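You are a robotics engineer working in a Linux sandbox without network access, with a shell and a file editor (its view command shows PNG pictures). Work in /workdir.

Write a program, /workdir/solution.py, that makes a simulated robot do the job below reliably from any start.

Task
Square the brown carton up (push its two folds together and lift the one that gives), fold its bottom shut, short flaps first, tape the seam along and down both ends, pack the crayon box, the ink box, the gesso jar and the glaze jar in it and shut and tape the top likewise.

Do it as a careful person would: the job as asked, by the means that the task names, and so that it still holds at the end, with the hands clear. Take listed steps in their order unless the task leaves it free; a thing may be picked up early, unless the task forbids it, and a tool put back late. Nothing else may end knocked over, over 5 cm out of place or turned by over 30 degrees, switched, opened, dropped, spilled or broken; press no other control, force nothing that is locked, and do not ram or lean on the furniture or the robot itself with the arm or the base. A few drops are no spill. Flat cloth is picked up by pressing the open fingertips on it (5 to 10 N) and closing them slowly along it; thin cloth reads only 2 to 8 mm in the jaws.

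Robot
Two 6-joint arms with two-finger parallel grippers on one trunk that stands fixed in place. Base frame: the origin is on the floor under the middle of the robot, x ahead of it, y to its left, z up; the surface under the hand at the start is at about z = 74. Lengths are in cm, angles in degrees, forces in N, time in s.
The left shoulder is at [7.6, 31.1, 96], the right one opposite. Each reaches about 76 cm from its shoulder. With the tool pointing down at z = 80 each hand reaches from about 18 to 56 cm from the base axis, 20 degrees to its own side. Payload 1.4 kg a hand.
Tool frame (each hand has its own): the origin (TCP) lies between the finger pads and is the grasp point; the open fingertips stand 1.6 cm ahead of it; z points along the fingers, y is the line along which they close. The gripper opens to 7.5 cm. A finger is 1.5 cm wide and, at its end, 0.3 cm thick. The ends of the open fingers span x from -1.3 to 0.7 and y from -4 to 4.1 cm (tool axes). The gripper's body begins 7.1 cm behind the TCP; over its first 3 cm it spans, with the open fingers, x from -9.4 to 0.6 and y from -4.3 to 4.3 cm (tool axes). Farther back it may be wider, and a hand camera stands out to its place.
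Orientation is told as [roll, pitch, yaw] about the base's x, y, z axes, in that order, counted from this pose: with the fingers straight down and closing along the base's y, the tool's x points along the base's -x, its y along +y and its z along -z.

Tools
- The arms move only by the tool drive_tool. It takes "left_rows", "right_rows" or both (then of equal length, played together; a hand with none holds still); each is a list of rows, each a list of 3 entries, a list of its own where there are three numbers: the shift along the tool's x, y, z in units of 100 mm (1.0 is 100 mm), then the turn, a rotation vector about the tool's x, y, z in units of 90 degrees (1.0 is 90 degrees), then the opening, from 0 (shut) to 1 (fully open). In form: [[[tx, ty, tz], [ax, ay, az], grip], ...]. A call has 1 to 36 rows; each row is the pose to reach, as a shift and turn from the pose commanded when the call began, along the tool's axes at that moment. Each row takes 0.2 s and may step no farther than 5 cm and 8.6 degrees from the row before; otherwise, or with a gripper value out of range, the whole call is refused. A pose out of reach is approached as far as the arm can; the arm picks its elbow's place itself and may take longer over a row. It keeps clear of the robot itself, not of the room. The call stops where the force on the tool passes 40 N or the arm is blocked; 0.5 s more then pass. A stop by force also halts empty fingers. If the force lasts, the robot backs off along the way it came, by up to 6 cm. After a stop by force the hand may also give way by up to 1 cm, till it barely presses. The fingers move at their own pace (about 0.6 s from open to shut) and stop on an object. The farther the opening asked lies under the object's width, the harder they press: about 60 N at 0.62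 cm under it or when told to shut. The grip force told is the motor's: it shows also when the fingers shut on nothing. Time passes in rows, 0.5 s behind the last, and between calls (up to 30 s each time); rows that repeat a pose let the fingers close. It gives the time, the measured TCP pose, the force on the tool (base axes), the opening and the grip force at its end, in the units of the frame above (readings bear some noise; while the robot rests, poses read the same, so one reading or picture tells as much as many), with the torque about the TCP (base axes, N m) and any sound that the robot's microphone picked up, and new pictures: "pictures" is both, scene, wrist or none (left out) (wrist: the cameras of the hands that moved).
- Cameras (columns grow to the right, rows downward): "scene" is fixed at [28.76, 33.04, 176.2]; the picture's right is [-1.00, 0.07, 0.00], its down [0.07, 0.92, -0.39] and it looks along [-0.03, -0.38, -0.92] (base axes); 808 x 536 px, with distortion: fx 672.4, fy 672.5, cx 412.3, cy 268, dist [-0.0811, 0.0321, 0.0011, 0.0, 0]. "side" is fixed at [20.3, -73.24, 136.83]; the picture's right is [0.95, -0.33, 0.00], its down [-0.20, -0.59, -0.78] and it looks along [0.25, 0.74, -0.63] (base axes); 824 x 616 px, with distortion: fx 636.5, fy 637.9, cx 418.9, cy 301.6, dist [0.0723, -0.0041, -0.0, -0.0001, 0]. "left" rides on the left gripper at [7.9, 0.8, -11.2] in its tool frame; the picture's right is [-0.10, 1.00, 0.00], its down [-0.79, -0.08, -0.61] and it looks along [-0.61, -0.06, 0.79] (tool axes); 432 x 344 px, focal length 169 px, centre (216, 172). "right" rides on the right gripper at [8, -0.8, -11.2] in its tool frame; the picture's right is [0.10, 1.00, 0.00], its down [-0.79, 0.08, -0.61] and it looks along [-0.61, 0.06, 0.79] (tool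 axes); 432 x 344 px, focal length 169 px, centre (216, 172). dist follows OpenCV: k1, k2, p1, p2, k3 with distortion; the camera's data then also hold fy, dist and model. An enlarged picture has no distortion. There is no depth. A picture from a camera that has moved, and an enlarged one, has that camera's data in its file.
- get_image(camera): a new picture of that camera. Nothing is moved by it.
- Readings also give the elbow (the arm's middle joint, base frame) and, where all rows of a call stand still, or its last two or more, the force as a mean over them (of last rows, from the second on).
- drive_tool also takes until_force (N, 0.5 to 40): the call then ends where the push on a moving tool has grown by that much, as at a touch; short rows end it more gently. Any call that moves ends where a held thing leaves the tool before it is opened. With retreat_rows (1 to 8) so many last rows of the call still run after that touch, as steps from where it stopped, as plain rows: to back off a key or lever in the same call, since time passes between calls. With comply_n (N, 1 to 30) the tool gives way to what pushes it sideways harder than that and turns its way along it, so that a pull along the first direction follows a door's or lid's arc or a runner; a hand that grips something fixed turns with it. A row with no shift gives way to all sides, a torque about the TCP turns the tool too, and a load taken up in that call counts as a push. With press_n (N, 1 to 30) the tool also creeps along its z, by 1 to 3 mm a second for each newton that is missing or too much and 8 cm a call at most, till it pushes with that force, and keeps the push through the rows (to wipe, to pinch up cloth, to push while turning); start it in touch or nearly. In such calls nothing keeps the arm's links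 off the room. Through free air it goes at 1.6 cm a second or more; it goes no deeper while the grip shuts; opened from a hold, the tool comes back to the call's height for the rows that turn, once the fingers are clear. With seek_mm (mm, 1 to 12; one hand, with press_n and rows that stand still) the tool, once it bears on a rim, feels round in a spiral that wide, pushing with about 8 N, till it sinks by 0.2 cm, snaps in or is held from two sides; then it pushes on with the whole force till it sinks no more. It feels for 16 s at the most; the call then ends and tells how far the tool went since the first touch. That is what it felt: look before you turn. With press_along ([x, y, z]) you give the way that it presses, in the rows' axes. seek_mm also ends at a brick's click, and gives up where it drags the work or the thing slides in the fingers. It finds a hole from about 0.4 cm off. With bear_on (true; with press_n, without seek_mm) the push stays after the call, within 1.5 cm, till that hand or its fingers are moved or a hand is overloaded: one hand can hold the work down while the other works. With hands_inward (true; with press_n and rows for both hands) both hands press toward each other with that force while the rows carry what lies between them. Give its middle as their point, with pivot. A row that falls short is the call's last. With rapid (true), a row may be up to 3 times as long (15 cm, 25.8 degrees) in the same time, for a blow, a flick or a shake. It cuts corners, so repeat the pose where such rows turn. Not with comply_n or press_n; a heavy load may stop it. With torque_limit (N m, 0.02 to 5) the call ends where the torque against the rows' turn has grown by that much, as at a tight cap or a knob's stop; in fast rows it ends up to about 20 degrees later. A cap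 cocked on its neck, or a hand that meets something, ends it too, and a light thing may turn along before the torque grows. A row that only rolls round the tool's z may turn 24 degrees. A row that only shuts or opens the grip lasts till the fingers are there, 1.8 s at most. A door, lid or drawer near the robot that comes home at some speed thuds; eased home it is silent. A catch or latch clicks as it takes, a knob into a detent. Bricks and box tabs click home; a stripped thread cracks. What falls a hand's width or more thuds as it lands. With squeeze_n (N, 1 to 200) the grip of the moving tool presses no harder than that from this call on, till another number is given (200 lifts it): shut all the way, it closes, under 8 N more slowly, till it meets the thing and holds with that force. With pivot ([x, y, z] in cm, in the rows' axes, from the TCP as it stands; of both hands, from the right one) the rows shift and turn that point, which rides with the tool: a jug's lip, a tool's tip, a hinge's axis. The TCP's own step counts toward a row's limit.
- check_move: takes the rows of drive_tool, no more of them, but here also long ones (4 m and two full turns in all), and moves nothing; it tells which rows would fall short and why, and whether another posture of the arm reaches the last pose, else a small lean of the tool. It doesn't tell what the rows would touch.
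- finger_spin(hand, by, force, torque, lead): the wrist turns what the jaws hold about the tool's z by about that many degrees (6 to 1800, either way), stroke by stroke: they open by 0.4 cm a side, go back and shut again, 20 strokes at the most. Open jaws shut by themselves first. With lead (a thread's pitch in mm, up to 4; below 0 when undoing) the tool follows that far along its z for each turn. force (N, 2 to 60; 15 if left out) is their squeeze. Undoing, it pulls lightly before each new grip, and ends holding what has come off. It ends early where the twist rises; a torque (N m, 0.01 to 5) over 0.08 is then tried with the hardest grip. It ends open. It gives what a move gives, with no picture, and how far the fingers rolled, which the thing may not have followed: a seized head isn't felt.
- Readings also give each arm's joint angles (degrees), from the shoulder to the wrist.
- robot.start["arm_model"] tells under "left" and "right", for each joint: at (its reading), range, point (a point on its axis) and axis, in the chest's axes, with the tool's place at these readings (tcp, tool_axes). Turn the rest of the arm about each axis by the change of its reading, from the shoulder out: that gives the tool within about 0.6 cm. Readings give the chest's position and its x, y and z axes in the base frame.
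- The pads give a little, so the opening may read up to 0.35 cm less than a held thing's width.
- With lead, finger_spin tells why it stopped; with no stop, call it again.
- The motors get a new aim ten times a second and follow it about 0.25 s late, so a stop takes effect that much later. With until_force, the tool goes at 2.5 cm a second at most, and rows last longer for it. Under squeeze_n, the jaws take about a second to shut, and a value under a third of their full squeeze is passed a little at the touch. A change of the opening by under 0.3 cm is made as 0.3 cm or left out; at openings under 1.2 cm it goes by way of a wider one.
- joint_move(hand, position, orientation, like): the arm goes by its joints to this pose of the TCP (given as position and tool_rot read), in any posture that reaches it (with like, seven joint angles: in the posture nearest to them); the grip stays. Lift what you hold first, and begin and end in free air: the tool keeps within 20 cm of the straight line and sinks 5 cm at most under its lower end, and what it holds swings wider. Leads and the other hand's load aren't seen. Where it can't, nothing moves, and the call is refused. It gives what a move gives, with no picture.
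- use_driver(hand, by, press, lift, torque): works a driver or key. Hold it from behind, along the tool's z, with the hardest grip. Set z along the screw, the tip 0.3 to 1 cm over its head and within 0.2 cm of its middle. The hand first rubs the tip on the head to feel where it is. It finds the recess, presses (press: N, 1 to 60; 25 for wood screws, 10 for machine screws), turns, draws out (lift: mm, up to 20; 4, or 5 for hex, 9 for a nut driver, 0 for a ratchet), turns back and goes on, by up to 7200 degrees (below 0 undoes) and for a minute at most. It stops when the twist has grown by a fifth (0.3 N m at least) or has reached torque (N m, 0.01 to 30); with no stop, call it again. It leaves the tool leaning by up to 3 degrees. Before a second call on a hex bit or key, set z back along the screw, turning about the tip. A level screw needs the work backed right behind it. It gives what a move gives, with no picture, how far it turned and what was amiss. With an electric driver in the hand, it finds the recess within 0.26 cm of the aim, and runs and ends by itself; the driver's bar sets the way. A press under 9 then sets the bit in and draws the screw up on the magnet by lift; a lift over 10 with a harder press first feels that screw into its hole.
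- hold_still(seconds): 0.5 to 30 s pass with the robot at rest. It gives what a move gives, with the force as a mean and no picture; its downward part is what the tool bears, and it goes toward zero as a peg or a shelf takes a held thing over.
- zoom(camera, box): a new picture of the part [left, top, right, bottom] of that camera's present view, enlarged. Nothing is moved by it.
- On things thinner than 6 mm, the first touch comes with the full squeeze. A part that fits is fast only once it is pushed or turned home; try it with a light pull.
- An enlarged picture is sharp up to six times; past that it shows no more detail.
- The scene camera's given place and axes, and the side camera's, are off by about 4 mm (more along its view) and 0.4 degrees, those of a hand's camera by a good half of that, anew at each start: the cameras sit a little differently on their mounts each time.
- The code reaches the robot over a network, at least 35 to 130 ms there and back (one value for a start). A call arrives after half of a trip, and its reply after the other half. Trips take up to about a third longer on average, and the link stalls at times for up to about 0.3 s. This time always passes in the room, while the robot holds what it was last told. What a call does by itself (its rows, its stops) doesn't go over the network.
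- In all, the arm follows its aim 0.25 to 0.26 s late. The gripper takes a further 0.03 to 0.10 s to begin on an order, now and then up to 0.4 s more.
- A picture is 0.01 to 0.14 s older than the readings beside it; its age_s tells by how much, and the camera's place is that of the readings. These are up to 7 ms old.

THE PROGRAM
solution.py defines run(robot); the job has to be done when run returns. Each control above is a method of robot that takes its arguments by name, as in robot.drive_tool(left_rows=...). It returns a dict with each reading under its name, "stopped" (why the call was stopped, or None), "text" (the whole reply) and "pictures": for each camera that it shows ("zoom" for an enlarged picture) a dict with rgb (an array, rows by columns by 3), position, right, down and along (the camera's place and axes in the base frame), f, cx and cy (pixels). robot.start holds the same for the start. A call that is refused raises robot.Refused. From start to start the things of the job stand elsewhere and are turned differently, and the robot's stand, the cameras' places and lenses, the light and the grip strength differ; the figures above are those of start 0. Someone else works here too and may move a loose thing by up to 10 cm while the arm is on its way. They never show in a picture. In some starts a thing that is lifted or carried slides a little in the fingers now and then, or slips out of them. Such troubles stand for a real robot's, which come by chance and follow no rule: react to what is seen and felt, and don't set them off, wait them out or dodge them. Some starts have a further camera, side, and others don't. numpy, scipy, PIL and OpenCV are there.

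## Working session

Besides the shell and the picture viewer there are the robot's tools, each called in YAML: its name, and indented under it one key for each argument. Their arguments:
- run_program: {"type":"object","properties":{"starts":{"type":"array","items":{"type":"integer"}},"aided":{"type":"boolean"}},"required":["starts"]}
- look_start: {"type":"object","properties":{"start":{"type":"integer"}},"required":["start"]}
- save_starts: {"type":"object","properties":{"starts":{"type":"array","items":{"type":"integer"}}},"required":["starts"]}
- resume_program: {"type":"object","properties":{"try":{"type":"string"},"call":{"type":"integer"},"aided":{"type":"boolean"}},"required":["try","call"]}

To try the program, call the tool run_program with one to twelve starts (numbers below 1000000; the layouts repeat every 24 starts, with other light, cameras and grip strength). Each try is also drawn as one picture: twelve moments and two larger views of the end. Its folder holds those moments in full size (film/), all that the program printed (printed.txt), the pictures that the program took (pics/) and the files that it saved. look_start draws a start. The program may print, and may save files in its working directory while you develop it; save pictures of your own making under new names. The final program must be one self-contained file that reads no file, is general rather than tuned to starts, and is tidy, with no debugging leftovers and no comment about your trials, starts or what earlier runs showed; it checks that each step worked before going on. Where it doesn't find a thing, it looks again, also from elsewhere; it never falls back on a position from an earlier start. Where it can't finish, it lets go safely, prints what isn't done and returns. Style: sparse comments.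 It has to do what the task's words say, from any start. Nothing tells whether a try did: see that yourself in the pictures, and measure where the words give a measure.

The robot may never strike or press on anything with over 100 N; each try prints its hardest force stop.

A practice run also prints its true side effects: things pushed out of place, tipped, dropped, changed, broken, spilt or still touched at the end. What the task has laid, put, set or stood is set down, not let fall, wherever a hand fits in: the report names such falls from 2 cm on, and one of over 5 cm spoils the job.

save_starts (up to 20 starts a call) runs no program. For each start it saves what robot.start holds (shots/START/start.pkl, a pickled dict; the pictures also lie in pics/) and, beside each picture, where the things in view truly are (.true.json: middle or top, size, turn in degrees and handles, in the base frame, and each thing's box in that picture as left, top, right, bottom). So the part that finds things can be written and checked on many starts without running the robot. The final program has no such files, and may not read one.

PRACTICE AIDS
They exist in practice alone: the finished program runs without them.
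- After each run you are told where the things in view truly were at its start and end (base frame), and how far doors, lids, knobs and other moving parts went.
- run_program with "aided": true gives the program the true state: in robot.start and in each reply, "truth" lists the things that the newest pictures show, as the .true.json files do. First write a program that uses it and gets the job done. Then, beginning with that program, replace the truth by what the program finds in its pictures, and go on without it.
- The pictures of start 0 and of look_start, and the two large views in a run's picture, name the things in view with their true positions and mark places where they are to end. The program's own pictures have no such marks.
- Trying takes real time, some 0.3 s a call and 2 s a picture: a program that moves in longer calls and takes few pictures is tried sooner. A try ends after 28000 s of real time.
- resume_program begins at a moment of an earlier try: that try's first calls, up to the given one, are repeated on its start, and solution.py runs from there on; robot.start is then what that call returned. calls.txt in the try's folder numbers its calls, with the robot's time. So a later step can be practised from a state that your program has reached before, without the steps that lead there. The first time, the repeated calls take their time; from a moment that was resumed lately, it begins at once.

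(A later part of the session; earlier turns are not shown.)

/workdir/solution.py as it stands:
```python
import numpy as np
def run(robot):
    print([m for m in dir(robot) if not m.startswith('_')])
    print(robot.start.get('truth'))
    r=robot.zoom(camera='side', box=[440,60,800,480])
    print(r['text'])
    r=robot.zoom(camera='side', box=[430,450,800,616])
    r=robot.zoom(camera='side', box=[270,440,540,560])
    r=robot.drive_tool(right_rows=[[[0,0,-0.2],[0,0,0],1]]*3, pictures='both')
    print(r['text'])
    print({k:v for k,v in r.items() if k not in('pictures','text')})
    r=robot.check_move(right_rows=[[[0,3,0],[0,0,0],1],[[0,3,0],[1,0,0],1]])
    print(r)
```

```bash
cd /workdir; python3 - <<'E'
import json,glob,pickle
import numpy as np
names=set()
for s in range(24):
    T={}
    for f in glob.glob(f'shots/{s}/pics/*.true.json'):
        for t in json.load(open(f))['things']:
            T.setdefault(t['name'],t)
    names|=set(T)
    st=pickle.load(open(f'shots/{s}/start.pkl','rb'))
    c=T.get('brown carton') or T.get('brown carton back wall')
    b=T.get('brown carton back wall'); l=T.get('brown carton left wall')
    print(s,'back',b['centre'],b['axis'],'left',l['centre'],'|',*[ (n.split()[0],T[n]['centre'][:2],T[n]['yaw']) for n in ['crayon box','ink box','gesso jar','glaze jar'] if n in T])
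    p=st['pictures']['scene']
    print('    L',st['left_position'],'R',st['right_position'],'scene',p['position'],p['f'],p['rgb'].shape,p['model'], 'side' in st['pictures'] and st['pictures']['side']['position'], st['chest position'], st['pictures']['left']['f'], st['pictures']['left']['rgb'].shape)
print(names)
E
```

```text
0 back [33.8, -24.7, 75.1] [-0.98, 0.18, 0.0] left [37.3, -6.0, 74.8] | ('crayon', [38.8, 12.9], -56.0) ('ink', [49.2, 12.9], -81.0) ('gesso', [27.9, 9.6], -103.0) ('glaze', [28.5, 17.4], -85.0)
    L [25.37, 46.63, 100.66] R [31.6, -10.78, 95.38] scene [ 28.76  33.04 176.2 ] 672.4 (536, 808, 3) radial [ 20.3  -73.24 136.83] [-0.0, 0.0, 96.0] 169.3 (344, 432, 3)
1 back [44.8, -24.2, 75.1] [-0.99, -0.14, 0.0] left [42.1, -5.4, 74.8] | ('crayon', [46.6, 11.0], -83.0) ('ink', [57.9, 9.6], -174.0) ('gesso', [37.0, 8.4], -86.0) ('glaze', [38.2, 18.5], 20.0)
    L [30.61, 13.31, 95.39] R [25.31, -10.11, 101.31] scene [ 59.66  -7.45 170.65] 517.5 (536, 808, 3) radial [ -17.24 -102.79  203.6 ] [0.01, -0.01, 96.0] 169.3 (344, 432, 3)
2 back [47.8, -27.3, 75.1] [-0.98, -0.18, 0.0] left [44.4, -8.6, 74.8] | ('crayon', [56.3, 12.7], -86.0) ('ink', [65.9, 11.0], -129.0) ('gesso', [47.1, 7.7], -53.0) ('glaze', [40.6, 17.0], 91.0)
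    L [30.69, 13.37, 95.35] R [35.48, -17.25, 95.35] scene [ 26.67   0.33 174.2 ] 519.0 (536, 808, 3) radial [  8.67 -95.12 169.36] [-0.01, 0.02, 96.01] 169.3 (344, 432, 3)
3 back [49.0, -19.5, 75.1] [-1.0, 0.0, 0.0] left [49.0, -0.5, 74.8] | ('crayon', [48.5, 17.5], -87.0) ('ink', [63.5, 19.2], -74.0) ('gesso', [33.9, 15.5], 64.0) ('glaze', [37.8, 24.0], -117.0)
    L [28.77, 16.93, 98.66] R [32.52, -7.86, 95.37] scene [ 49.47 -22.06 173.6 ] 496.7 (536, 808, 3) radial [ 21.41  72.42 131.52] [0.0, -0.01, 95.99] 169.3 (344, 432, 3)
4 back [52.2, -20.3, 75.1] [-1.0, -0.05, 0.0] left [51.2, -1.3, 74.8] | ('crayon', [54.2, 19.1], -78.0) ('ink', [70.0, 18.2], -54.0) ('gesso', [43.4, 14.7], 145.0) ('glaze', [42.1, 23.8], -56.0)
    L [24.02, 48.35, 97.45] R [26.83, -5.08, 95.47] scene [ 27.22  -2.03 179.75] 580.6 (536, 808, 3) radial [ 17.73  60.19 161.06] [-0.01, 0.01, 95.99] 169.3 (344, 432, 3)
5 back [43.6, -28.9, 75.1] [-1.0, 0.08, 0.0] left [45.1, -9.9, 74.8] | ('crayon', [39.3, 12.2], -84.0) ('ink', [53.3, 8.0], -96.0) ('gesso', [31.4, 13.4], -171.0) ('glaze', [49.9, 17.7], 16.0)
    L [26.59, 45.4, 101.65] R [34.83, -18.63, 95.38] scene [ 15.28  18.55 180.98] 542.0 (536, 808, 3) radial [ 86.29  16.28 165.74] [0.01, 0.0, 95.99] 169.3 (344, 432, 3)
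6 back [44.2, -22.9, 75.1] [-1.0, 0.08, 0.0] left [45.7, -4.0, 74.8] | ('crayon', [53.8, 15.8], -109.0) ('ink', [64.2, 21.2], 71.0) ('gesso', [40.4, 10.9], 117.0) ('glaze', [39.7, 23.2], 3.0)
    L [28.61, 17.3, 99.97] R [26.83, -5.69, 100.43] scene [ 61.22   8.35 175.12] 573.9 (536, 808, 3) radial [  4.89 -69.06 136.78] [0.0, -0.0, 95.99] 169.3 (344, 432, 3)
7 back [44.0, -29.5, 75.1] [-1.0, 0.0, 0.0] left [44.0, -10.5, 74.8] | ('crayon', [43.5, 7.5], -87.0) ('ink', [59.3, 7.1], 42.0) ('gesso', [34.0, 4.0], -90.0) ('glaze', [30.6, 11.7], 129.0)
    L [31.53, 11.12, 98.65] R [33.85, -20.36, 95.37] scene [ 62.17 -18.81 171.62] 465.0 (536, 808, 3) radial [  2.38 -96.91 170.51] [-0.01, -0.01, 96.0] 169.3 (344, 432, 3)
8 back [54.0, -34.5, 75.1] [-1.0, 0.0, 0.0] left [54.0, -15.5, 74.8] | ('crayon', [53.5, 2.5], -87.0) ('ink', [65.6, 0.9], -54.0) ('gesso', [45.6, -1.1], -52.0) ('glaze', [45.2, 9.5], -74.0)
    L [28.44, 42.46, 97.74] R [31.28, -24.05, 98.99] scene [ 23.42  27.18 176.79] 611.1 (536, 808, 3) radial [ 21.94 -77.14 140.29] [0.01, -0.01, 96.0] 169.3 (344, 432, 3)
9 back [50.5, -23.7, 75.1] [-1.0, 0.03, 0.0] left [51.1, -4.7, 74.8] | ('crayon', [49.2, 14.3], -65.0) ('ink', [63.3, 19.8], 153.0) ('gesso', [36.2, 10.1], -54.0) ('glaze', [36.6, 21.4], -77.0)
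    L [24.83, 47.17, 101.42] R [30.77, -12.86, 100.67] scene [ 10.85  22.08 176.12] 538.9 (536, 808, 3) radial [ 98.86  -5.14 159.77] [0.02, 0.0, 95.99] 169.3 (344, 432, 3)
10 back [49.0, -19.5, 75.1] [-1.0, 0.0, 0.0] left [49.0, -0.5, 74.8] | ('crayon', [47.9, 21.8], -105.0) ('ink', [63.2, 22.0], 147.0) ('gesso', [60.6, 11.3], 91.0) ('glaze', [39.5, 24.4], -179.0)
    L [33.83, 20.32, 98.41] R [32.6, -7.28, 95.39] scene [ 68.68   0.32 208.69] 672.4 (536, 808, 3) radial [  5.25 -64.52 136.72] [0.01, -0.0, 96.01] 169.3 (344, 432, 3)
11 back [47.4, -30.6, 75.1] [-0.94, -0.34, 0.0] left [40.9, -12.8, 74.8] | ('crayon', [49.1, 6.5], -94.0) ('ink', [59.7, 10.7], -24.0) ('gesso', [39.1, 5.7], -86.0) ('glaze', [39.4, 14.0], -21.0)
    L [27.82, 43.65, 99.85] R [27.99, -18.26, 102.24] scene [ 61.52  -5.49 181.  ] 525.6 (536, 808, 3) radial [ 11.86  54.84 160.24] [0.01, -0.0, 96.01] 169.3 (344, 432, 3)
12 back [43.4, -29.7, 75.1] [-0.99, -0.13, 0.0] left [40.9, -10.8, 74.8] | ('crayon', [43.4, 8.1], -59.0) ('ink', [61.2, 9.3], -15.0) ('gesso', [31.4, 2.0], -92.0) ('glaze', [33.1, 11.9], -20.0)
    L [31.31, 11.59, 95.4] R [32.69, -22.24, 95.38] scene [ 12.54   8.81 171.35] 475.7 (536, 808, 3) radial [102.72  -6.32 146.43] [0.0, -0.01, 95.99] 169.3 (344, 432, 3)
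13 back [44.0, -24.5, 75.1] [-1.0, 0.0, 0.0] left [44.0, -5.5, 74.8] | ('crayon', [45.9, 9.9], -130.0) ('ink', [58.0, 14.1], 30.0) ('gesso', [28.5, 10.2], 116.0) ('glaze', [32.9, 18.5], -66.0)
    L [30.28, 14.04, 100.0] R [25.79, -8.86, 100.84] scene [ 65.72  -9.79 170.72] 507.4 (536, 808, 3) radial [   7.23 -110.19  148.55] [-0.0, -0.01, 96.0] 169.3 (344, 432, 3)
14 back [46.8, -18.4, 75.1] [-1.0, -0.02, 0.0] left [46.4, 0.6, 74.8] | ('crayon', [54.1, 18.7], -1.0) ('ink', [66.9, 15.9], -75.0) ('gesso', [41.5, 14.7], 11.0) ('glaze', [42.2, 22.5], -73.0)
    L [32.95, 21.66, 99.38] R [31.68, -10.54, 95.38] scene [ 11.54   7.15 168.28] 535.3 (536, 808, 3) radial [126.74 -25.55 172.79] [-0.0, 0.0, 95.99] 169.3 (344, 432, 3)
15 back [44.0, -19.5, 75.1] [-1.0, 0.0, 0.0] left [44.0, -0.5, 74.8] | ('crayon', [43.5, 17.5], -87.0) ('ink', [55.8, 24.6], -10.0) ('gesso', [31.4, 11.0], -83.0) ('glaze', [34.5, 22.0], -90.0)
    L [23.39, 48.99, 99.42] R [26.89, -4.76, 95.39] scene [ 57.44   8.32 178.01] 591.1 (536, 808, 3) radial [ -5.48  77.27 135.52] [-0.01, 0.01, 96.0] 169.3 (344, 432, 3)
16 back [43.4, -18.1, 75.1] [-0.96, 0.28, 0.0] left [48.7, 0.1, 74.8] | ('crayon', [56.0, 18.1], -96.0) ('ink', [64.8, 20.7], -77.0) ('gesso', [46.6, 19.8], -73.0) ('glaze', [37.3, 21.4], -5.0)
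    L [28.85, 56.46, 95.45] R [25.88, -8.6, 100.58] scene [ 18.34  37.72 176.77] 579.1 (536, 808, 3) radial [ 24.88 -54.74 152.32] [0.0, 0.01, 95.99] 169.3 (344, 432, 3)
17 back [49.0, -24.5, 75.1] [-1.0, 0.0, 0.0] left [49.0, -5.5, 74.8] | ('crayon', [48.5, 12.5], -87.0) ('ink', [38.7, 6.6], -11.0) ('gesso', [34.8, 17.6], 172.0) ('glaze', [64.7, 15.0], -20.0)
    L [35.6, 17.23, 95.38] R [25.88, -8.99, 101.28] scene [ 44.84 -22.21 175.18] 497.2 (536, 808, 3) radial [  6.26 -75.   185.61] [0.01, -0.01, 96.0] 169.3 (344, 432, 3)
18 back [51.8, -20.6, 75.1] [-0.96, -0.29, 0.0] left [46.4, -2.4, 74.8] | ('crayon', [53.0, 20.5], -89.0) ('ink', [63.2, 19.9], 157.0) ('gesso', [42.5, 12.3], 138.0) ('glaze', [43.8, 21.7], 167.0)
    L [34.69, 18.78, 95.38] R [30.98, -12.53, 95.38] scene [ 65.56  -7.8  172.87] 475.4 (536, 808, 3) radial [ -31.12 -122.19  169.63] [-0.01, 0.01, 96.0] 169.3 (344, 432, 3)
19 back [47.9, -33.9, 75.1] [-0.93, -0.36, 0.0] left [41.0, -16.1, 74.8] | ('crayon', [40.7, 8.4], -151.0) ('ink', [60.3, -0.8], -171.0) ('gesso', [41.1, -0.5], -92.0) ('glaze', [54.1, 6.4], -4.0)
    L [28.99, 41.49, 99.69] R [31.97, -23.18, 95.37] scene [ 68.25   4.37 215.62] 672.4 (536, 808, 3) radial [-12.69 -93.51 165.22] [0.0, 0.01, 96.0] 169.3 (344, 432, 3)
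20 back [39.3, -18.8, 75.1] [-1.0, -0.05, 0.0] left [38.4, 0.2, 74.8] | ('crayon', [45.1, 20.2], -86.0) ('ink', [61.9, 15.7], -19.0) ('gesso', [35.9, 14.1], -26.0) ('glaze', [37.3, 21.9], 95.0)
    L [28.09, 18.19, 101.7] R [26.9, -5.01, 100.03] scene [ 50.87  -4.05 172.76] 485.5 (536, 808, 3) radial [ 21.06 -58.85 148.53] [0.0, 0.01, 96.0] 169.3 (344, 432, 3)
21 back [52.4, -32.5, 75.1] [-0.99, -0.16, 0.0] left [49.4, -13.8, 74.8] | ('crayon', [56.3, 9.9], -92.0) ('ink', [66.6, 10.0], 35.0) ('gesso', [46.0, 0.6], 60.0) ('glaze', [43.8, 10.7], -28.0)
    L [27.95, 43.84, 99.87] R [34.54, -19.12, 95.39] scene [ 65.86   0.92 181.69] 632.3 (536, 808, 3) radial [  5.27  47.97 159.29] [-0.01, -0.0, 96.01] 169.3 (344, 432, 3)
22 back [49.9, -20.4, 75.1] [-0.99, -0.1, 0.0] left [47.9, -1.5, 74.8] | ('crayon', [64.6, 18.9], 84.0) ('ink', [55.4, 15.9], 59.0) ('gesso', [42.6, 13.0], -93.0) ('glaze', [44.7, 24.5], 176.0)
    L [28.16, 17.95, 101.18] R [31.37, -11.55, 95.37] scene [ 54.05   9.18 173.71] 584.7 (536, 808, 3) radial [ -45.8  -137.86  224.15] [0.02, 0.01, 95.99] 169.3 (344, 432, 3)
23 back [49.5, -29.7, 75.1] [-1.0, 0.04, 0.0] left [50.2, -10.7, 74.8] | ('crayon', [50.9, 8.1], 63.0) ('ink', [65.8, 7.0], 16.0) ('gesso', [36.9, 5.5], -102.0) ('glaze', [38.1, 13.3], -73.0)
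    L [27.23, 44.46, 101.78] R [35.91, -16.48, 95.42] scene [ 15.9   13.57 178.61] 583.6 (536, 808, 3) radial [  1.9  -95.23 162.77] [-0.01, 0.0, 95.99] 169.3 (344, 432, 3)
{'brown carton inside', 'brown carton front bottom flap', 'leaflet', 'brown carton front top flap', 'brown carton right bottom flap', 'brown carton right wall', 'brown carton back top flap', 'brown carton left wall', 'brown carton left top flap', 'brown carton back bottom flap', 'brown carton right top flap', 'crayon box', 'ink box', 'glaze jar', 'gesso jar', 'brown carton', 'red tape gun', 'brown carton back wall', 'brown carton left bottom flap'}
```

```bash
cd /workdir; python3 - <<'E'
import json,glob,pickle
for s in range(24):
    T={}
    for f in glob.glob(f'shots/{s}/pics/*.true.json'):
        for t in json.load(open(f))['things']:
            T.setdefault(t['name'],t)
    for n in ('red tape gun','leaflet'):
        if n in T: print(s,{k:v for k,v in T[n].items() if k!='box'})
E
```

```text
3 {'name': 'red tape gun', 'centre': [51.4, -41.0, 76.9], 'size': [30.7, 12.5, 5.8], 'yaw': 0.0, 'tilt': 0, 'foot_top_z': [74.0, 79.8], 'handles': [[42.0, -42.7, 76.9]]}
3 {'name': 'leaflet', 'centre': [74.1, -11.5, 87.3], 'size': [42.0, 19.3, 26.5], 'yaw': -90.0, 'tilt': 0, 'foot_top_z': [74.0, 100.5]}
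5 {'name': 'red tape gun', 'centre': [45.5, -49.2, 76.9], 'size': [30.7, 12.5, 5.8], 'yaw': -1.0, 'tilt': 0, 'foot_top_z': [74.0, 79.8], 'handles': [[36.1, -50.7, 76.9]]}
5 {'name': 'leaflet', 'centre': [68.4, -16.4, 87.3], 'size': [42.0, 19.3, 26.5], 'yaw': -91.0, 'tilt': 0, 'foot_top_z': [74.0, 100.5]}
9 {'name': 'red tape gun', 'centre': [51.8, -42.1, 76.9], 'size': [30.7, 12.5, 5.8], 'yaw': 2.0, 'tilt': 0, 'foot_top_z': [74.0, 79.8], 'handles': [[42.5, -44.1, 76.9]]}
12 {'name': 'leaflet', 'centre': [69.1, -21.5, 87.3], 'size': [42.0, 19.3, 26.5], 'yaw': -90.0, 'tilt': 0, 'foot_top_z': [74.0, 100.5]}
15 {'name': 'leaflet', 'centre': [69.1, -11.5, 87.3], 'size': [42.0, 19.3, 26.5], 'yaw': -90.0, 'tilt': 0, 'foot_top_z': [74.0, 100.5]}
```

View /workdir/runs/003_start0/pics/001_zoom.png

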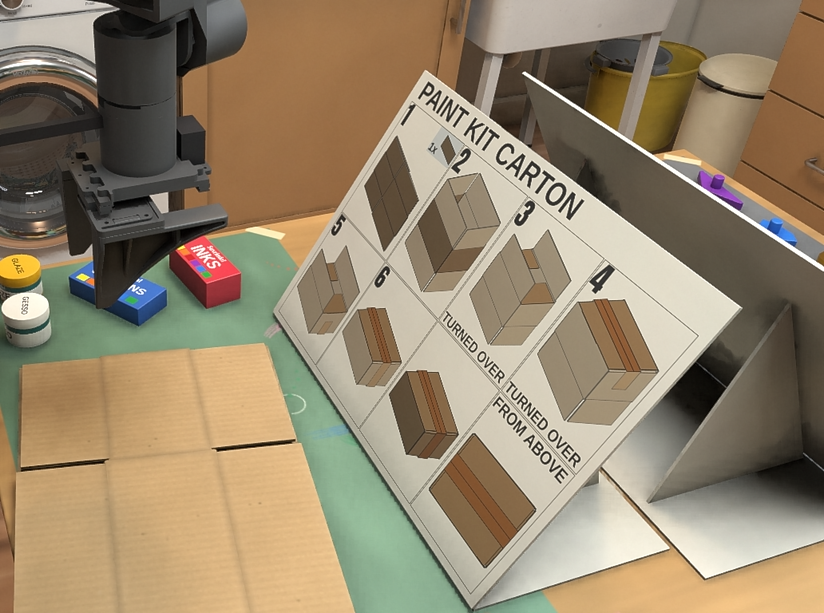

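View /workdir/runs/003_start0/pics/002_zoom.png

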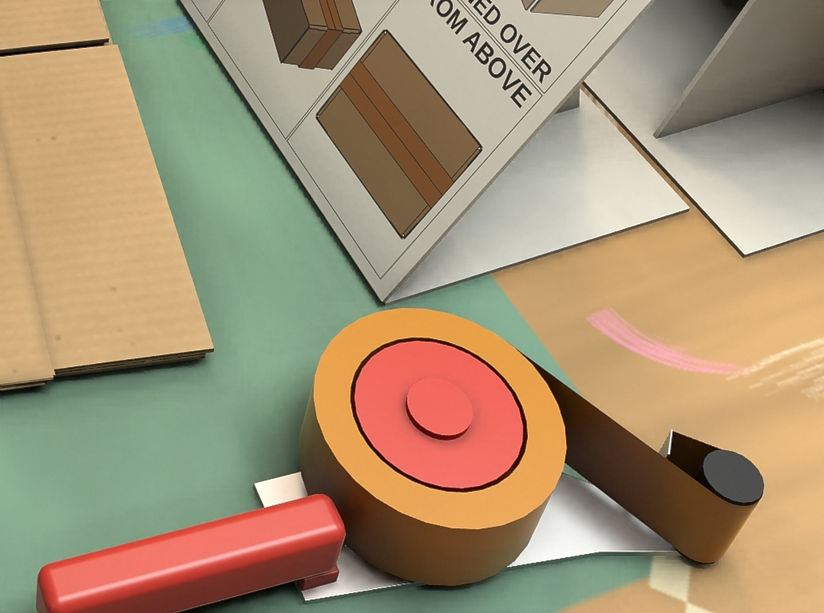

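View /workdir/runs/003_start0/pics/003_zoom.png

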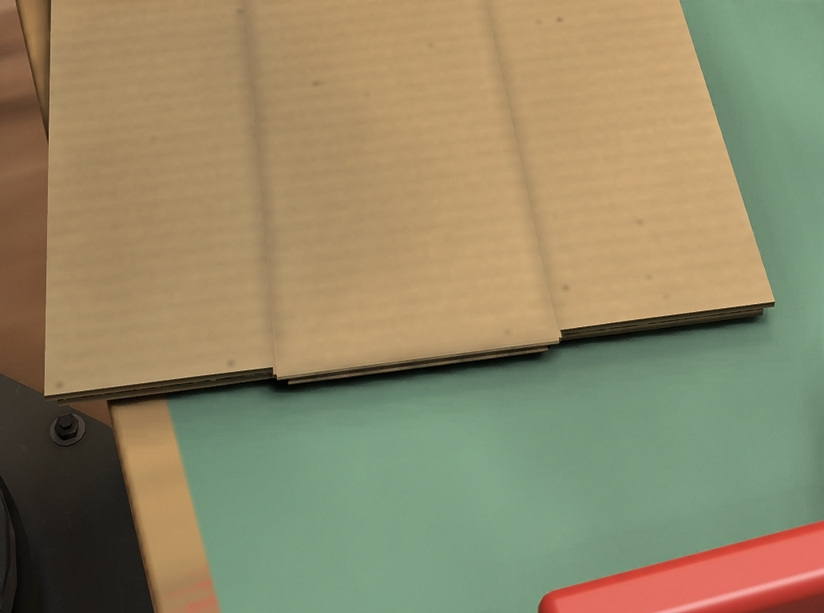

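View /workdir/runs/003_start0/film.png

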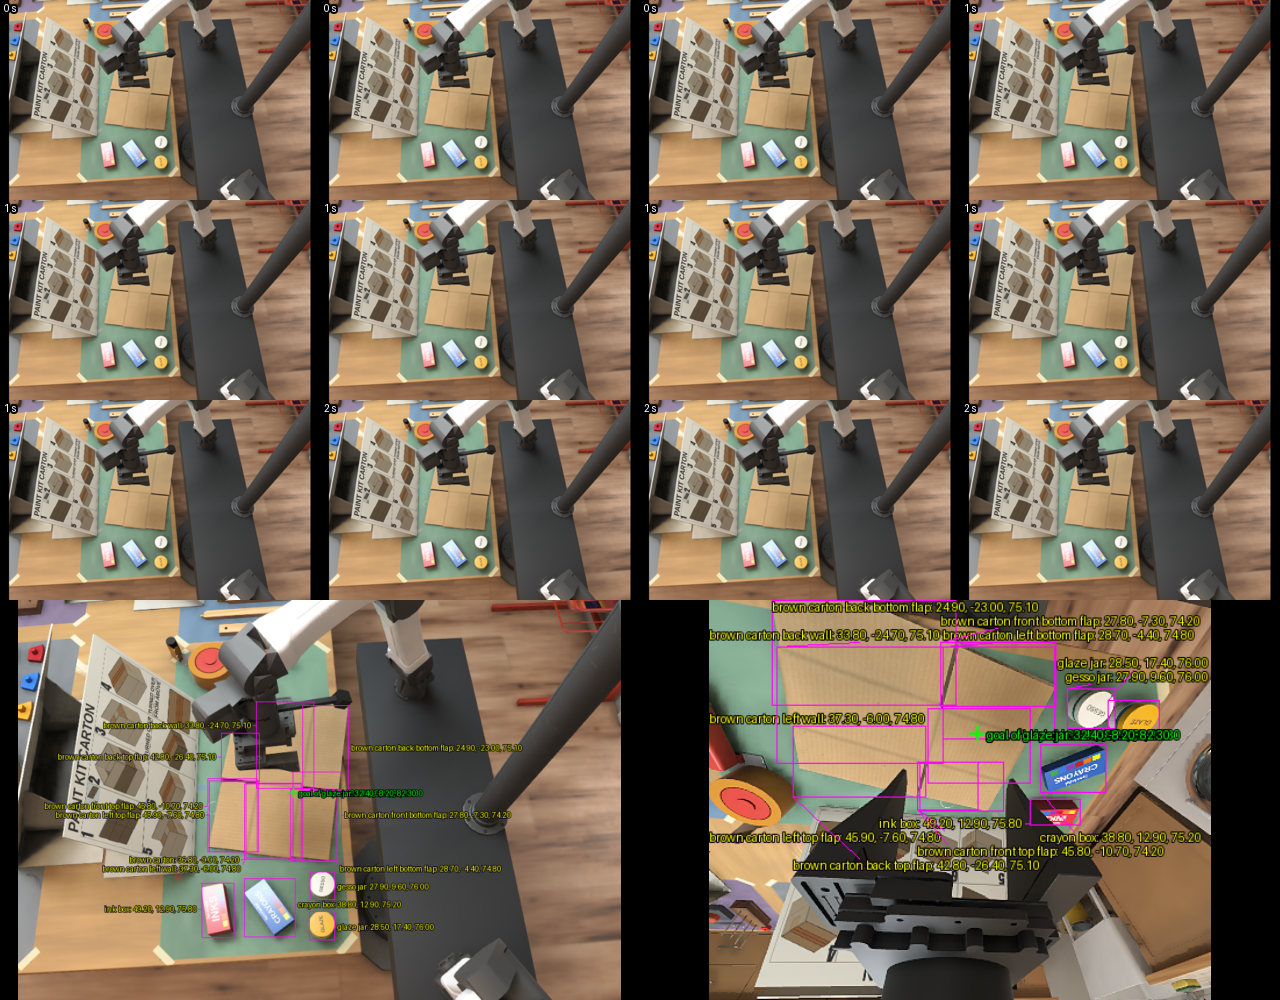

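```bash
mkdir -p /workdir/dev; cd /workdir; cat > dev/kin.py <<'E'
import numpy as np
from scipy.spatial.transform import Rotation as Rot

DOWN = np.diag([-1.0, 1.0, -1.0])
EX, EY, EZ = np.eye(3)


def unit(v):
    v = np.asarray(v, float)
    return v / np.linalg.norm(v)


def rot(axis, deg):
    return Rot.from_rotvec(unit(axis) * np.radians(deg)).as_matrix()


def pose(p=(0, 0, 0), R=np.eye(3)):
    T = np.eye(4)
    T[:3, :3], T[:3, 3] = R, p
    return T


def inv(T):
    return pose(-T[:3, :3].T @ T[:3, 3], T[:3, :3].T)


def at(T, p):
    return np.asarray(p, float) @ T[:3, :3].T + T[:3, 3]


def turn_between(A, B):
    return np.degrees(Rot.from_matrix(A[:3, :3].T @ B[:3, :3]).magnitude())


def blend(A, B, s):
    w = Rot.from_matrix(A[:3, :3].T @ B[:3, :3]).as_rotvec()
    return pose(A[:3, 3] * (1 - s) + B[:3, 3] * s, A[:3, :3] @ Rot.from_rotvec(w * s).as_matrix())


def axes(z, x):
    z = unit(z)
    x = unit(x - z * np.dot(x, z))
    return np.column_stack([x, np.cross(z, x), z])


def wrap(a):
    return (a + 180.0) % 360.0 - 180.0


class Chain:
    """Joint angles: base turn, shoulder, elbow, wrist pitch, wrist swing, roll."""
    UPPER, FORE, BEND, WRIST, HAND, OFFSET = 26.4, 25.22, 13.76, 7.39, 16.64, 4.39
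    LOW = np.array([-148.0, -88, 2, -88, 2, -118])
    HIGH = np.array([173.0, 118, 175, 88, 178, 118])

    def __init__(self, side):
        self.sign = 1.0 if side == 'right' else -1.0
        self.base = np.array([6.0, -30.0 * self.sign, 96.0])

    def frames(self, q):
        s = self.sign
        A = rot(EZ, s * q[0])
        lean = lambda a: A @ np.array([np.sin(np.radians(a)), 0, np.cos(np.radians(a))])
        shoulder = self.base + 2.0 * A[:, 0]
        elbow = shoulder + self.UPPER * lean(q[1])
        wrist = elbow + self.FORE * lean(q[1] + q[2] - self.BEND)
        pitch = q[1] + q[2] + q[3]
        swing = wrist + self.WRIST * lean(pitch)
        R = A @ rot(EY, pitch) @ rot(EX, s * (q[4] - 90)) @ rot(EZ, s * q[5])
        return shoulder, elbow, wrist, swing, pose(swing + R @ [self.OFFSET, 0, self.HAND], R)

    def fk(self, q):
        return self.frames(q)[-1]

    def ik(self, T):
        s, R = self.sign, T[:3, :3]
        v = T[:3, 3] - R @ [self.OFFSET, 0, self.HAND] - self.base
        turn = np.degrees(np.arctan2(v[1], v[0]))
        M = rot(EZ, -turn) @ R
        swing = -np.degrees(np.arcsin(np.clip(M[1, 2], -1, 1)))
        pitch = 110 + wrap(np.degrees(np.arctan2(M[0, 2], M[2, 2])) - 110)
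        roll = np.degrees(np.arctan2(M[1, 0], M[1, 1]))
        r = np.hypot(v[0], v[1]) - 2.0 - self.WRIST * np.sin(np.radians(pitch))
        h = v[2] - self.WRIST * np.cos(np.radians(pitch))
        d = np.hypot(r, h)
        c = (d * d - self.UPPER ** 2 - self.FORE ** 2) / (2 * self.UPPER * self.FORE)
        knee = np.arccos(np.clip(c, -1, 1))
        shoulder = np.degrees(np.arctan2(r, h) - np.arctan2(self.FORE * np.sin(knee), self.UPPER + self.FORE * np.cos(knee)))
        elbow = np.degrees(knee) + self.BEND - 100 * max(c - 1, 0)
        return np.array([s * turn, shoulder, elbow, pitch - shoulder - elbow, 90 + s * swing, s * roll])

    def margin(self, q):
        low = self.LOW.copy()
        low[2] = self.BEND + 12
        return float(np.minimum(q - low, self.HIGH - q).min())
E
cat > tmp/t_kin.py <<'E'
import sys,pickle; sys.path.insert(0,'dev')
from kin import *
for s in range(0,24,4):
    st=pickle.load(open(f'shots/{s}/start.pkl','rb'))
    for side in('left','right'):
        m=st['arm_model'][side]; q=np.delete(m['at'],2)
        c=Chain(side)
        def poe(q2):
            T=pose(np.array(m['tcp'])+[0,0,96],np.array(m['tool_axes']).T)
            for i in [6,5,4,3,1,0]:
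                j=i if i<2 else i-1
                R=rot(m['axis'][i],q2[j]-q[j]); p=np.array(m['point'][i])+[0,0,96]
                T=pose(p-R@p,R)@T
            return T
        q2=np.array([10,40,70,-20,140,60.])
        T=c.fk(q); T2=c.fk(q2)
        print(side,np.round(T[:3,3]-st[side+'_position'],2),np.round(T2[:3,3]-poe(q2)[:3,3],2),round(turn_between(T2,poe(q2)),2),np.round(c.ik(T2)-q2,2))
E
python3 tmp/t_kin.py
```

```text
left [-0.02  0.    0.  ] [-0.01  0.01 -0.01] 0.01 [ 0.  0. -0.  0.  0. -0.]
right [0.01 0.01 0.01] [-0.01 -0.01  0.01] 0.01 [ 0.  0. -0.  0.  0. -0.]
left [-0.02 -0.   -0.  ] [-0.01  0.02  0.01] 0.0 [ 0.  0. -0.  0.  0. -0.]
right [0.02 0.02 0.01] [-0.01 -0.02  0.01] 0.01 [ 0.  0. -0.  0.  0. -0.]
left [-0.01  0.01 -0.01] [-0.02  0.02  0.01] 0.01 [ 0.  0. -0.  0.  0. -0.]
right [ 0.02  0.02 -0.01] [-0.01 -0.02  0.02] 0.01 [ 0.  0. -0.  0.  0. -0.]
left [ 0.01  0.03 -0.01] [-0.02  0.01 -0.01] 0.01 [ 0.  0. -0.  0.  0. -0.]
right [ 0.    0.02 -0.  ] [-0.01 -0.01  0.01] 0.0 [ 0.  0. -0.  0.  0. -0.]
left [-0.02  0.02 -0.01] [-0.02  0.01  0.01] 0.01 [ 0.  0. -0.  0.  0. -0.]
right [0.02 0.01 0.  ] [-0.02 -0.01  0.01] 0.01 [ 0.  0. -0.  0.  0. -0.]
left [-0.   -0.01  0.01] [-0.01  0.01 -0.  ] 0.01 [ 0.  0. -0.  0.  0. -0.]
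right [ 0.02 -0.    0.  ] [-0.01 -0.02  0.  ] 0.0 [ 0.  0. -0.  0.  0. -0.]
```

```bash
cd /workdir; cat > dev/bot.py <<'E'
import pickle
SIDES = ('left', 'right')


class Bot:
    def __init__(self, robot):
        self.robot = robot
        self.chain = {s: Chain(s) for s in SIDES}
        self.log = []
        self.take(robot.start)
        self.cmd = {s: self.tcp(s) for s in SIDES}
        self.grip = {s: min(1.0, self.now[s + '_grip_width'] / 7.5) for s in SIDES}

    def take(self, r, tag=''):
        if 'left_position' in r:
            self.now = r
        if 'truth' in r:
            self.truth = getattr(self, 'truth', {})
            self.truth.update({t['name'].replace('brown carton ', ''): t for t in r['truth']})
            self.fresh = [t['name'].replace('brown carton ', '') for t in r['truth']]
        self.log.append(dict({k: v for k, v in r.items() if k != 'pictures'}, tag=tag, cmd={s: T.copy() for s, T in getattr(self, 'cmd', {}).items()}))
        return r

    def save(self):
        pickle.dump(self.log, open('log.pkl', 'wb'))

    def tcp(self, s):
        R = Rot.from_euler('xyz', self.now[s + '_tool_rot'], degrees=True).as_matrix() @ DOWN
        return pose(self.now[s + '_position'], R)

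    def joints(self, s):
        return np.delete(np.array(self.now[s + '_joint angles'], float), 2)

    def force(self, s):
        return np.array(self.now.get(s + '_mean force', self.now[s + '_contact_force']))

    def play(self, left=None, right=None, **kw):
        plan = {s: [p if isinstance(p, tuple) else (p, None) for p in v] for s, v in (('left', left), ('right', right)) if v}
        n = max(len(v) for v in plan.values())
        for v in plan.values():
            v += [v[-1]] * (n - len(v))
        pics = kw.pop('pictures', 'none')
        for i in range(0, n, 36):
            args = {}
            for s, v in plan.items():
                rows = []
                for T, g in v[i:i + 36]:
                    self.grip[s] = self.grip[s] if g is None else g
                    D = inv(self.cmd[s]) @ T
                    rows.append([(D[:3, 3] / 10).tolist(), (Rot.from_matrix(D[:3, :3]).as_rotvec() / (np.pi / 2)).tolist(), float(self.grip[s])])
                args[s + '_rows'] = rows
            r = self.robot.drive_tool(pictures=pics if i + 36 >= n else 'none', **args, **kw)
            for s, v in plan.items():
                self.cmd[s] = v[i:i + 36][-1][0].copy()
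            self.take(r)
            if r['stopped']:
                print('STOPPED', len(self.log) - 1, r['stopped'])
                for s in plan:
                    self.cmd[s] = self.tcp(s)
                break
        return r

    def line(self, A, B, cm=3.0, deg=7.0):
        n = int(np.ceil(max(np.linalg.norm(B[:3, 3] - A[:3, 3]) / cm, turn_between(A, B) / deg, 1e-3)))
        return [blend(A, B, (i + 1) / n) for i in range(n)]

    def route(self, s, poses, cm=3.0, deg=7.0):
        out, A = [], self.cmd[s]
        for B in poses:
            out += self.line(A, B, cm, deg)
            A = B
        return out

    def swing(self, s, B, A=None, cm=3.5, deg=7.0):
        c = self.chain[s]
        A = self.cmd[s] if A is None else A
        qa, qb = c.ik(A), c.ik(B)
        if c.margin(qb) < 0:
            print('MARGIN', s, np.round(qb))
        for n in range(1, 200):
            P = [A] + [c.fk(qa + (qb - qa) * (i + 1) / n) for i in range(n)]
            if all(np.linalg.norm(a[:3, 3] - b[:3, 3]) < cm and turn_between(a, b) < deg for a, b in zip(P, P[1:])):
                return P[1:]

    def move(self, s, *poses, cm=3.0, deg=7.0, **kw):
        for T in poses:
            q = self.chain[s].ik(T)
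            if self.chain[s].margin(q) < 0:
                print('MARGIN', s, np.round(q))
        return self.play(**{s: self.route(s, poses, cm, deg)}, **kw)

    def go(self, s, T, **kw):
        return self.play(**{s: self.swing(s, T)}, **kw)

    def jaws(self, s, g, rows=1, **kw):
        return self.play(**{s: [(self.cmd[s], g)] * rows}, **kw)

    def pic(self, cam):
        return self.take(self.robot.get_image(camera=cam))['pictures'][cam]

    def zoom(self, cam, box):
        return self.take(self.robot.zoom(camera=cam, box=[int(b) for b in box]))['pictures']['zoom']

    def wait(self, t):
        return self.take(self.robot.hold_still(seconds=t))

    def show(self, tag='', sides=SIDES):
        out = f'#{len(self.log) - 1} t={self.now["time"]} {tag}'
        for s in sides:
            d = self.tcp(s)[:3, 3] - self.cmd[s][:3, 3]
            out += f' | {s[0]} {np.round(self.tcp(s)[:3, 3], 1)} d{np.round(d, 2)} {turn_between(self.tcp(s), self.cmd[s]):.1f} F{np.round(self.force(s), 1)} w{self.now[s + "_grip_width"]}'
        print(out)

    def folds(self):
        T = self.truth
        g = lambda n: ('%4.0f' % T[n]['now'] + (' ' if n in self.fresh else '?')) if n in T else '  -- '
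        c = T.get('brown carton')
        print('   walls', g('left wall'), g('right wall'), g('back wall'), ' bot LRFB', *[g(k + ' bottom flap') for k in ('left', 'right', 'front', 'back')],
              ' top', *[g(k + ' top flap') for k in ('left', 'right', 'front', 'back')], c and (c['centre'], c['yaw'], c['tilt'], 'brown carton' in self.fresh))


def tool(p, yaw=0.0, pitch=0.0, roll=0.0):
    """pitch > 0 points the fingers forward (along the yaw heading); roll > 0 points them to the left."""
    return pose(p, rot(EZ, yaw) @ rot(EY, -pitch) @ rot(EX, roll) @ DOWN)


def moved(T, d):
    T = T.copy()
    T[:3, 3] += d
    return T
E
cat > dev/mk.sh <<'E'
#!/bin/bash
# usage: mk.sh exp.py  -> builds solution.py from the dev library and an experiment
cd /workdir
{ cat dev/kin.py dev/bot.py; [ -f dev/extra.py ] && cat dev/extra.py; cat "$@"; cat <<'F'

def run(robot):
    np.set_printoptions(suppress=True, precision=2, linewidth=200)
    b = Bot(robot)
    try:
        main(b)
    finally:
        b.save()
F
} > solution.py
python3 -m py_compile solution.py
E
chmod +x dev/mk.sh
cat > dev/e1.py <<'E'
def main(b):
    b.show('start')
    b.go('right', tool([40,-40,93]))
    b.show('above handle')
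    b.go('right', tool([56,-41,90]))
    b.show('above roller')
    b.pic('right')
    b.zoom('right',[130,30,300,165])
    b.go('right', tool([62,-41,88],pitch=20))
    b.show('above roller')
    b.pic('right')
    b.zoom('right',[150,30,290,150])
    b.go('right', tool([62,-36,88],yaw=-60,pitch=10))
    b.show('yawed')
    b.pic('right')
    b.zoom('right',[130,30,300,165])
    b.go('right', tool([40,-30,92]))
    b.show('back')
    b.pic('scene')
    b.pic('side')
E
dev/mk.sh dev/e1.py
```

```text
(no output)
```

run_program:
  starts: [3]
  aided: true

```text
start 3: the program ran to its end; ended at 9 s after 13 calls; force stops 0; side effects: none; picture: runs/004_start3/film.png
truly, at the start (base frame, cm): brown carton middle [49.0, -3.5, 74.2], turned -90.0 degrees; crayon box middle [48.5, 17.5, 75.2], turned -87.0 degrees; brown carton inside top [44.5, -3.5, 82.3], turned -90.0 degrees; ink box middle [63.5, 19.2, 75.8], turned -74.0 degrees; gesso jar middle [33.9, 15.5, 76.0], turned 64.0 degrees; glaze jar middle [37.8, 24.0, 76.0], turned -117.0 degrees; brown carton front bottom flap middle [39.9, -3.5, 74.2], turned to 0.0 degrees (shut 90.0, open 0.0); brown carton left bottom flap middle [40.3, -0.5, 74.8], turned to 0.0 degrees (shut 90.0, open 0.0); brown carton back bottom flap middle [39.9, -19.5, 75.1], turned to 0.0 degrees (shut 90.0, open 0.0); brown carton left wall middle [49.0, -0.5, 74.8], turned to 2.0 degrees (shut 90.0, open 0.0); brown carton back wall middle [49.0, -19.5, 75.1], turned to 178.0 degrees (shut 90.0, open 0.0); brown carton left top flap middle [57.7, -0.5, 74.8], turned to 0.0 degrees (shut 90.0, open 0.0); brown carton front top flap middle [58.1, -3.5, 74.2], turned to 0.0 degrees (shut 90.0, open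 0.0); brown carton back top flap middle [58.1, -19.5, 75.1], turned to 0.0 degrees (shut 90.0, open 0.0); red tape gun middle [51.4, -41.0, 76.9], turned 0.0 degrees; leaflet middle [74.1, -11.5, 87.3], turned -90.0 degrees
truly, at the end (base frame, cm): brown carton middle [49.0, -3.5, 74.2], turned -90.0 degrees; crayon box middle [48.5, 17.5, 75.2], turned -87.0 degrees; brown carton inside top [44.5, -3.5, 82.3], turned -90.0 degrees; ink box middle [63.5, 19.2, 75.8], turned -74.0 degrees; gesso jar middle [33.9, 15.5, 76.0], turned 64.0 degrees; glaze jar middle [37.8, 24.0, 76.0], turned -117.0 degrees; red tape gun middle [51.4, -41.0, 76.9], turned 0.0 degrees; easel top rail middle [50.0, -54.5, 74.7], turned 0.0 degrees; easel mast middle [50.4, -60.0, 74.6], turned -90.0 degrees; brown carton right wall middle [49.0, -22.5, 74.5], turned to 2.0 degrees (shut 90.0, open 0.0); brown carton right bottom flap middle [40.3, -22.5, 74.5], turned to -0.0 degrees (shut 90.0, open 0.0); easel upright middle [50.5, -65.0, 74.7], turned -90.0 degrees; brown carton back wall middle [49.0, -19.5, 75.1], turned to 178.0 degrees (shut 90.0, open 0.0); brown carton right top flap middle [57.7, -22.5, 74.5], turned to -0.0 degrees (shut 90.0, open 0.0); brown carton back bottom flap middle [39.9, -19.5, 75.1], turned to 0.0 degrees (shut 90.0, open 0.0); brown carton back top flap middle [58.1, -19.5, 75.1], turned to 0.0 degrees (shut 90.0, open 0.0)
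truly, parts that move: brown carton front bottom flap turns from 90 (shut) to 0 (open) degrees: 0 at the start, 0 to 0 on the way, 0 at the end; brown carton left bottom flap turns from 90 (shut) to 0 (open) degrees: 0 at the start, 0 to 0 on the way, 0 at the end; brown carton back bottom flap turns from 90 (shut) to 0 (open) degrees: 0 at the start, 0 to 0 on the way, 0 at the end; brown carton left wall turns from 90 (shut) to 0 (open) degrees: 2 at the start, 2 to 2 on the way, 2 at the end; brown carton back wall turns from 90 (shut) to 0 (open) degrees: 178 at the start, 178 to 178 on the way, 178 at the end; brown carton left top flap turns from 90 (shut) to 0 (open) degrees: 0 at the start, 0 to 0 on the way, 0 at the end; brown carton front top flap turns from 90 (shut) to 0 (open) degrees: 0 at the start, 0 to 0 on the way, 0 at the end; brown carton back top flap turns from 90 (shut) to 0 (open) degrees: 0 at the start, 0 to 0 on the way, 0 at the end
#0 t=0.0 start | l [28.8 16.9 98.7] d[0. 0. 0.] 0.0 F[ 0.3 -0.3 -0.6] w7.51 | r [32.5 -7.9 95.4] d[0. 0. 0.] 0.0 F[-0.2 -0.1  0.2] w7.51
#1 t=2.6 above handle | l [28.8 16.9 98.7] d[0.   0.   0.01] 0.0 F[-0.6  0.   0.6] w7.51 | r [ 40.1 -40.1  93.2] d[ 0.1  -0.09  0.24] 0.2 F[-1.6  0.4  0.1] w7.51
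MARGIN right [-11.  71. -25. 134.  90. -11.]
#2 t=3.6 above roller | l [28.8 16.9 98.7] d[0.   0.   0.01] 0.0 F[ 0.  -0.3 -0.1] w7.51 | r [ 44.6 -40.5  97.4] d[ 3.37 -2.48 -4.39] 1.9 F[-3.2  0.6 -1. ] w7.51
MARGIN right [-11.  72.  -1.  89.  86. -11.]
#5 t=5.3 above roller | l [28.8 16.9 98.7] d[0.   0.   0.01] 0.0 F[-0.3  0.2 -0.4] w7.51 | r [ 55.6 -42.2  94.3] d[-1.84 -2.08  0.86] 3.8 F[-2.5  0.3 -0.1] w7.51
MARGIN right [ -7.  73. -29. 130.  98.  52.]
#8 t=6.3 yawed | l [28.8 16.9 98.7] d[0.   0.   0.01] 0.0 F[-0.3 -0.2 -1. ] w7.51 | r [ 55.7 -41.7  94.2] d[ 9.85 -7.77 -6.67] 57.0 F[ 0.3  0.8 -1.7] w7.51
#11 t=8.9 back | l [28.8 16.9 98.7] d[0. 0. 0.] 0.0 F[-0.4  0.6 -0.1] w7.51 | r [ 45.9 -43.7  85.8] d[  5.87 -13.74  -6.24] 56.2 F[ 2.1 -0.4  0.5] w7.51
```

```bash
cd /workdir; ls runs/004_start3 runs/004_start3/pics | tr '\n' ' '; python3 - <<'E'
import pickle,sys
sys.path.insert(0,'dev')
exec(open('dev/kin.py').read()); exec(open('dev/bot.py').read())
L=pickle.load(open('runs/004_start3/log.pkl','rb'))
for i in (2,8,11):
    print(i,[l for l in L[i]['text'].split('\n') if not l.startswith(('left_','chest'))])
c=Chain('right')
print('radial range (TCP) for yaw 0, rows: z, cols pitch')
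for z in (75.5,78,82,86,90,94,98,102,106,110,115):
    out=[]
    for p in (-15,0,15,30,45,60,75,90):
        ok=[r for r in range(5,80) if c.margin(c.ik(tool([6+r,-30,z],pitch=p)))>2]
        out.append(f'{p}:{ok[0]}-{ok[-1]}' if ok else f'{p}:none')
    print(z,*out,sep='\t')
E
```

```text
runs/004_start3: calls.txt film film.png log.pkl pics printed.txt solution.py  runs/004_start3/pics: 000_left.json 000_left.png 000_right.json 000_right.png 000_scene.json 000_scene.png 000_side.json 000_side.png 003_right.json 003_right.png 004_zoom.json 004_zoom.png 007_right.json 007_right.png 008_zoom.json 008_zoom.png 010_right.json 010_right.png 011_zoom.json 011_zoom.png 013_scene.json 013_scene.png 014_side.json 014_side.png 2 ['time: 3.6', 'right_position: [44.63, -40.5, 97.36]', 'right_tool_rot: [-0.6, -1.8, 0.1]', 'right_contact_force: [-3.2, 0.6, -1.0]', 'right_torque: [-0.05, -0.07, 0.02]', 'right_grip_width: 7.51', 'right_grasp_force: 0.0', 'right_joint angles: [-13.6, 39.5, 0.0, 52.5, 86.1, 90.2, -13.7]', 'right_elbow: [24.3, -34.4, 116.41]', 'right hand out of reach, approached as far as the arm can: row 2 (row 2: joint 4 at its end (1 is at the shoulder); short by 0.5 cm and 0.0 degrees)', "right joints allow a turn about the tool's z of: [130.0, -100.0]"]
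8 ['time: 6.3', 'right_position: [55.7, -41.71, 94.2]', 'right_tool_rot: [-1.3, -16.9, -3.1]', 'right_contact_force: [0.3, 0.8, -1.7]', 'right_torque: [-0.1, -0.35, -0.02]', 'right_grip_width: 7.51', 'right_grasp_force: 0.0', 'right_joint angles: [-13.0, 58.9, 0.0, 24.3, 79.9, 88.4, -9.5]', 'right_elbow: [30.01, -35.5, 109.58]', 'right hand out of reach, approached as far as the arm can: row 1 (row 1: joint 4 at its end (1 is at the shoulder); short by 0.9 cm and 4.0 degrees)', "right joints allow a turn about the tool's z of: [130.0, -110.0]"]
11 ['time: 8.9', 'right_position: [45.87, -43.74, 85.76]', 'right_tool_rot: [0.4, 0.1, 56.2]', 'right_contact_force: [2.1, -0.4, 0.5]', 'right_torque: [-0.03, 0.04, 0.0]', 'right_grip_width: 7.51', 'right_grasp_force: 0.1', 'right_joint angles: [-13.4, 40.7, 0.0, 77.3, 62.4, 90.0, -69.6]', 'right_elbow: [24.7, -34.5, 116.01]', "right joints allow a turn about the tool's z of: [190.0, -40.0]"]
radial range (TCP) for yaw 0, rows: z, cols pitch
75.5	-15:5-42	0:7-48	15:13-55	30:20-61	45:26-67	60:33-71	75:47-74	90:59-74
78	-15:5-42	0:5-48	15:11-54	30:19-61	45:26-67	60:30-71	75:45-74	90:58-75
82	-15:5-40	0:5-47	15:5-54	30:13-60	45:24-66	60:30-71	75:41-75	90:56-76
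86	-15:5-38	0:5-46	15:5-53	30:7-59	45:14-66	60:28-71	75:34-75	90:53-76
90	-15:5-35	0:5-44	15:5-51	30:5-58	45:12-65	60:19-70	75:33-75	90:48-77
94	-15:5-30	0:5-42	15:5-50	30:5-56	45:9-63	60:17-69	75:29-74	90:36-77
98	-15:16-17	0:8-37	15:6-47	30:5-54	45:9-62	60:14-68	75:21-73	90:33-76
102	-15:none	0:17-28	15:10-44	30:7-52	45:9-59	60:13-66	75:19-72	90:24-76
106	-15:none	0:none	15:16-38	30:10-49	45:9-57	60:13-64	75:15-71	90:22-75
110	-15:none	0:none	15:none	30:14-45	45:9-54	60:13-62	75:15-69	90:19-73
115	-15:none	0:none	15:none	30:25-34	45:12-49	60:13-58	75:15-65	90:17-71
```

```bash
cd /workdir; python3 - <<'E'
import re
s=open('dev/bot.py').read()
s=s.replace("""            if r['stopped']:
                print('STOPPED', len(self.log) - 1, r['stopped'])""","""            short = [l for l in r['text'].split('\\n') if 'out of reach' in l]
            if r['stopped'] or short:
                print('STOPPED', len(self.log) - 1, r['stopped'], short)""")
open('dev/bot.py','w').write(s)
E
cat > dev/e1.py <<'E'
def main(b):
    b.zoom('scene',[30,280,230,480])
    b.zoom('scene',[55,420,135,480])
    b.go('right', tool([36,-40,90]))
    b.show('above handle',['right'])
    b.go('right', tool([50,-42,86],pitch=5))
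    b.show('above roll',['right'])
    b.pic('right')
    b.zoom('right',[120,110,290,245])
    b.go('right', tool([50,-33,84],yaw=-45,pitch=10))
    b.show('yawed',['right'])
    b.pic('right')
    b.zoom('right',[130,110,300,245])
    b.go('right', tool([50,-35,90],pitch=10))
    b.go('right', tool([47,-53,86],yaw=30,pitch=10))
    b.show('yawed',['right'])
    b.pic('right')
    b.zoom('right',[130,110,300,245])
E
dev/mk.sh dev/e1.py
```

```text
(no output)
```

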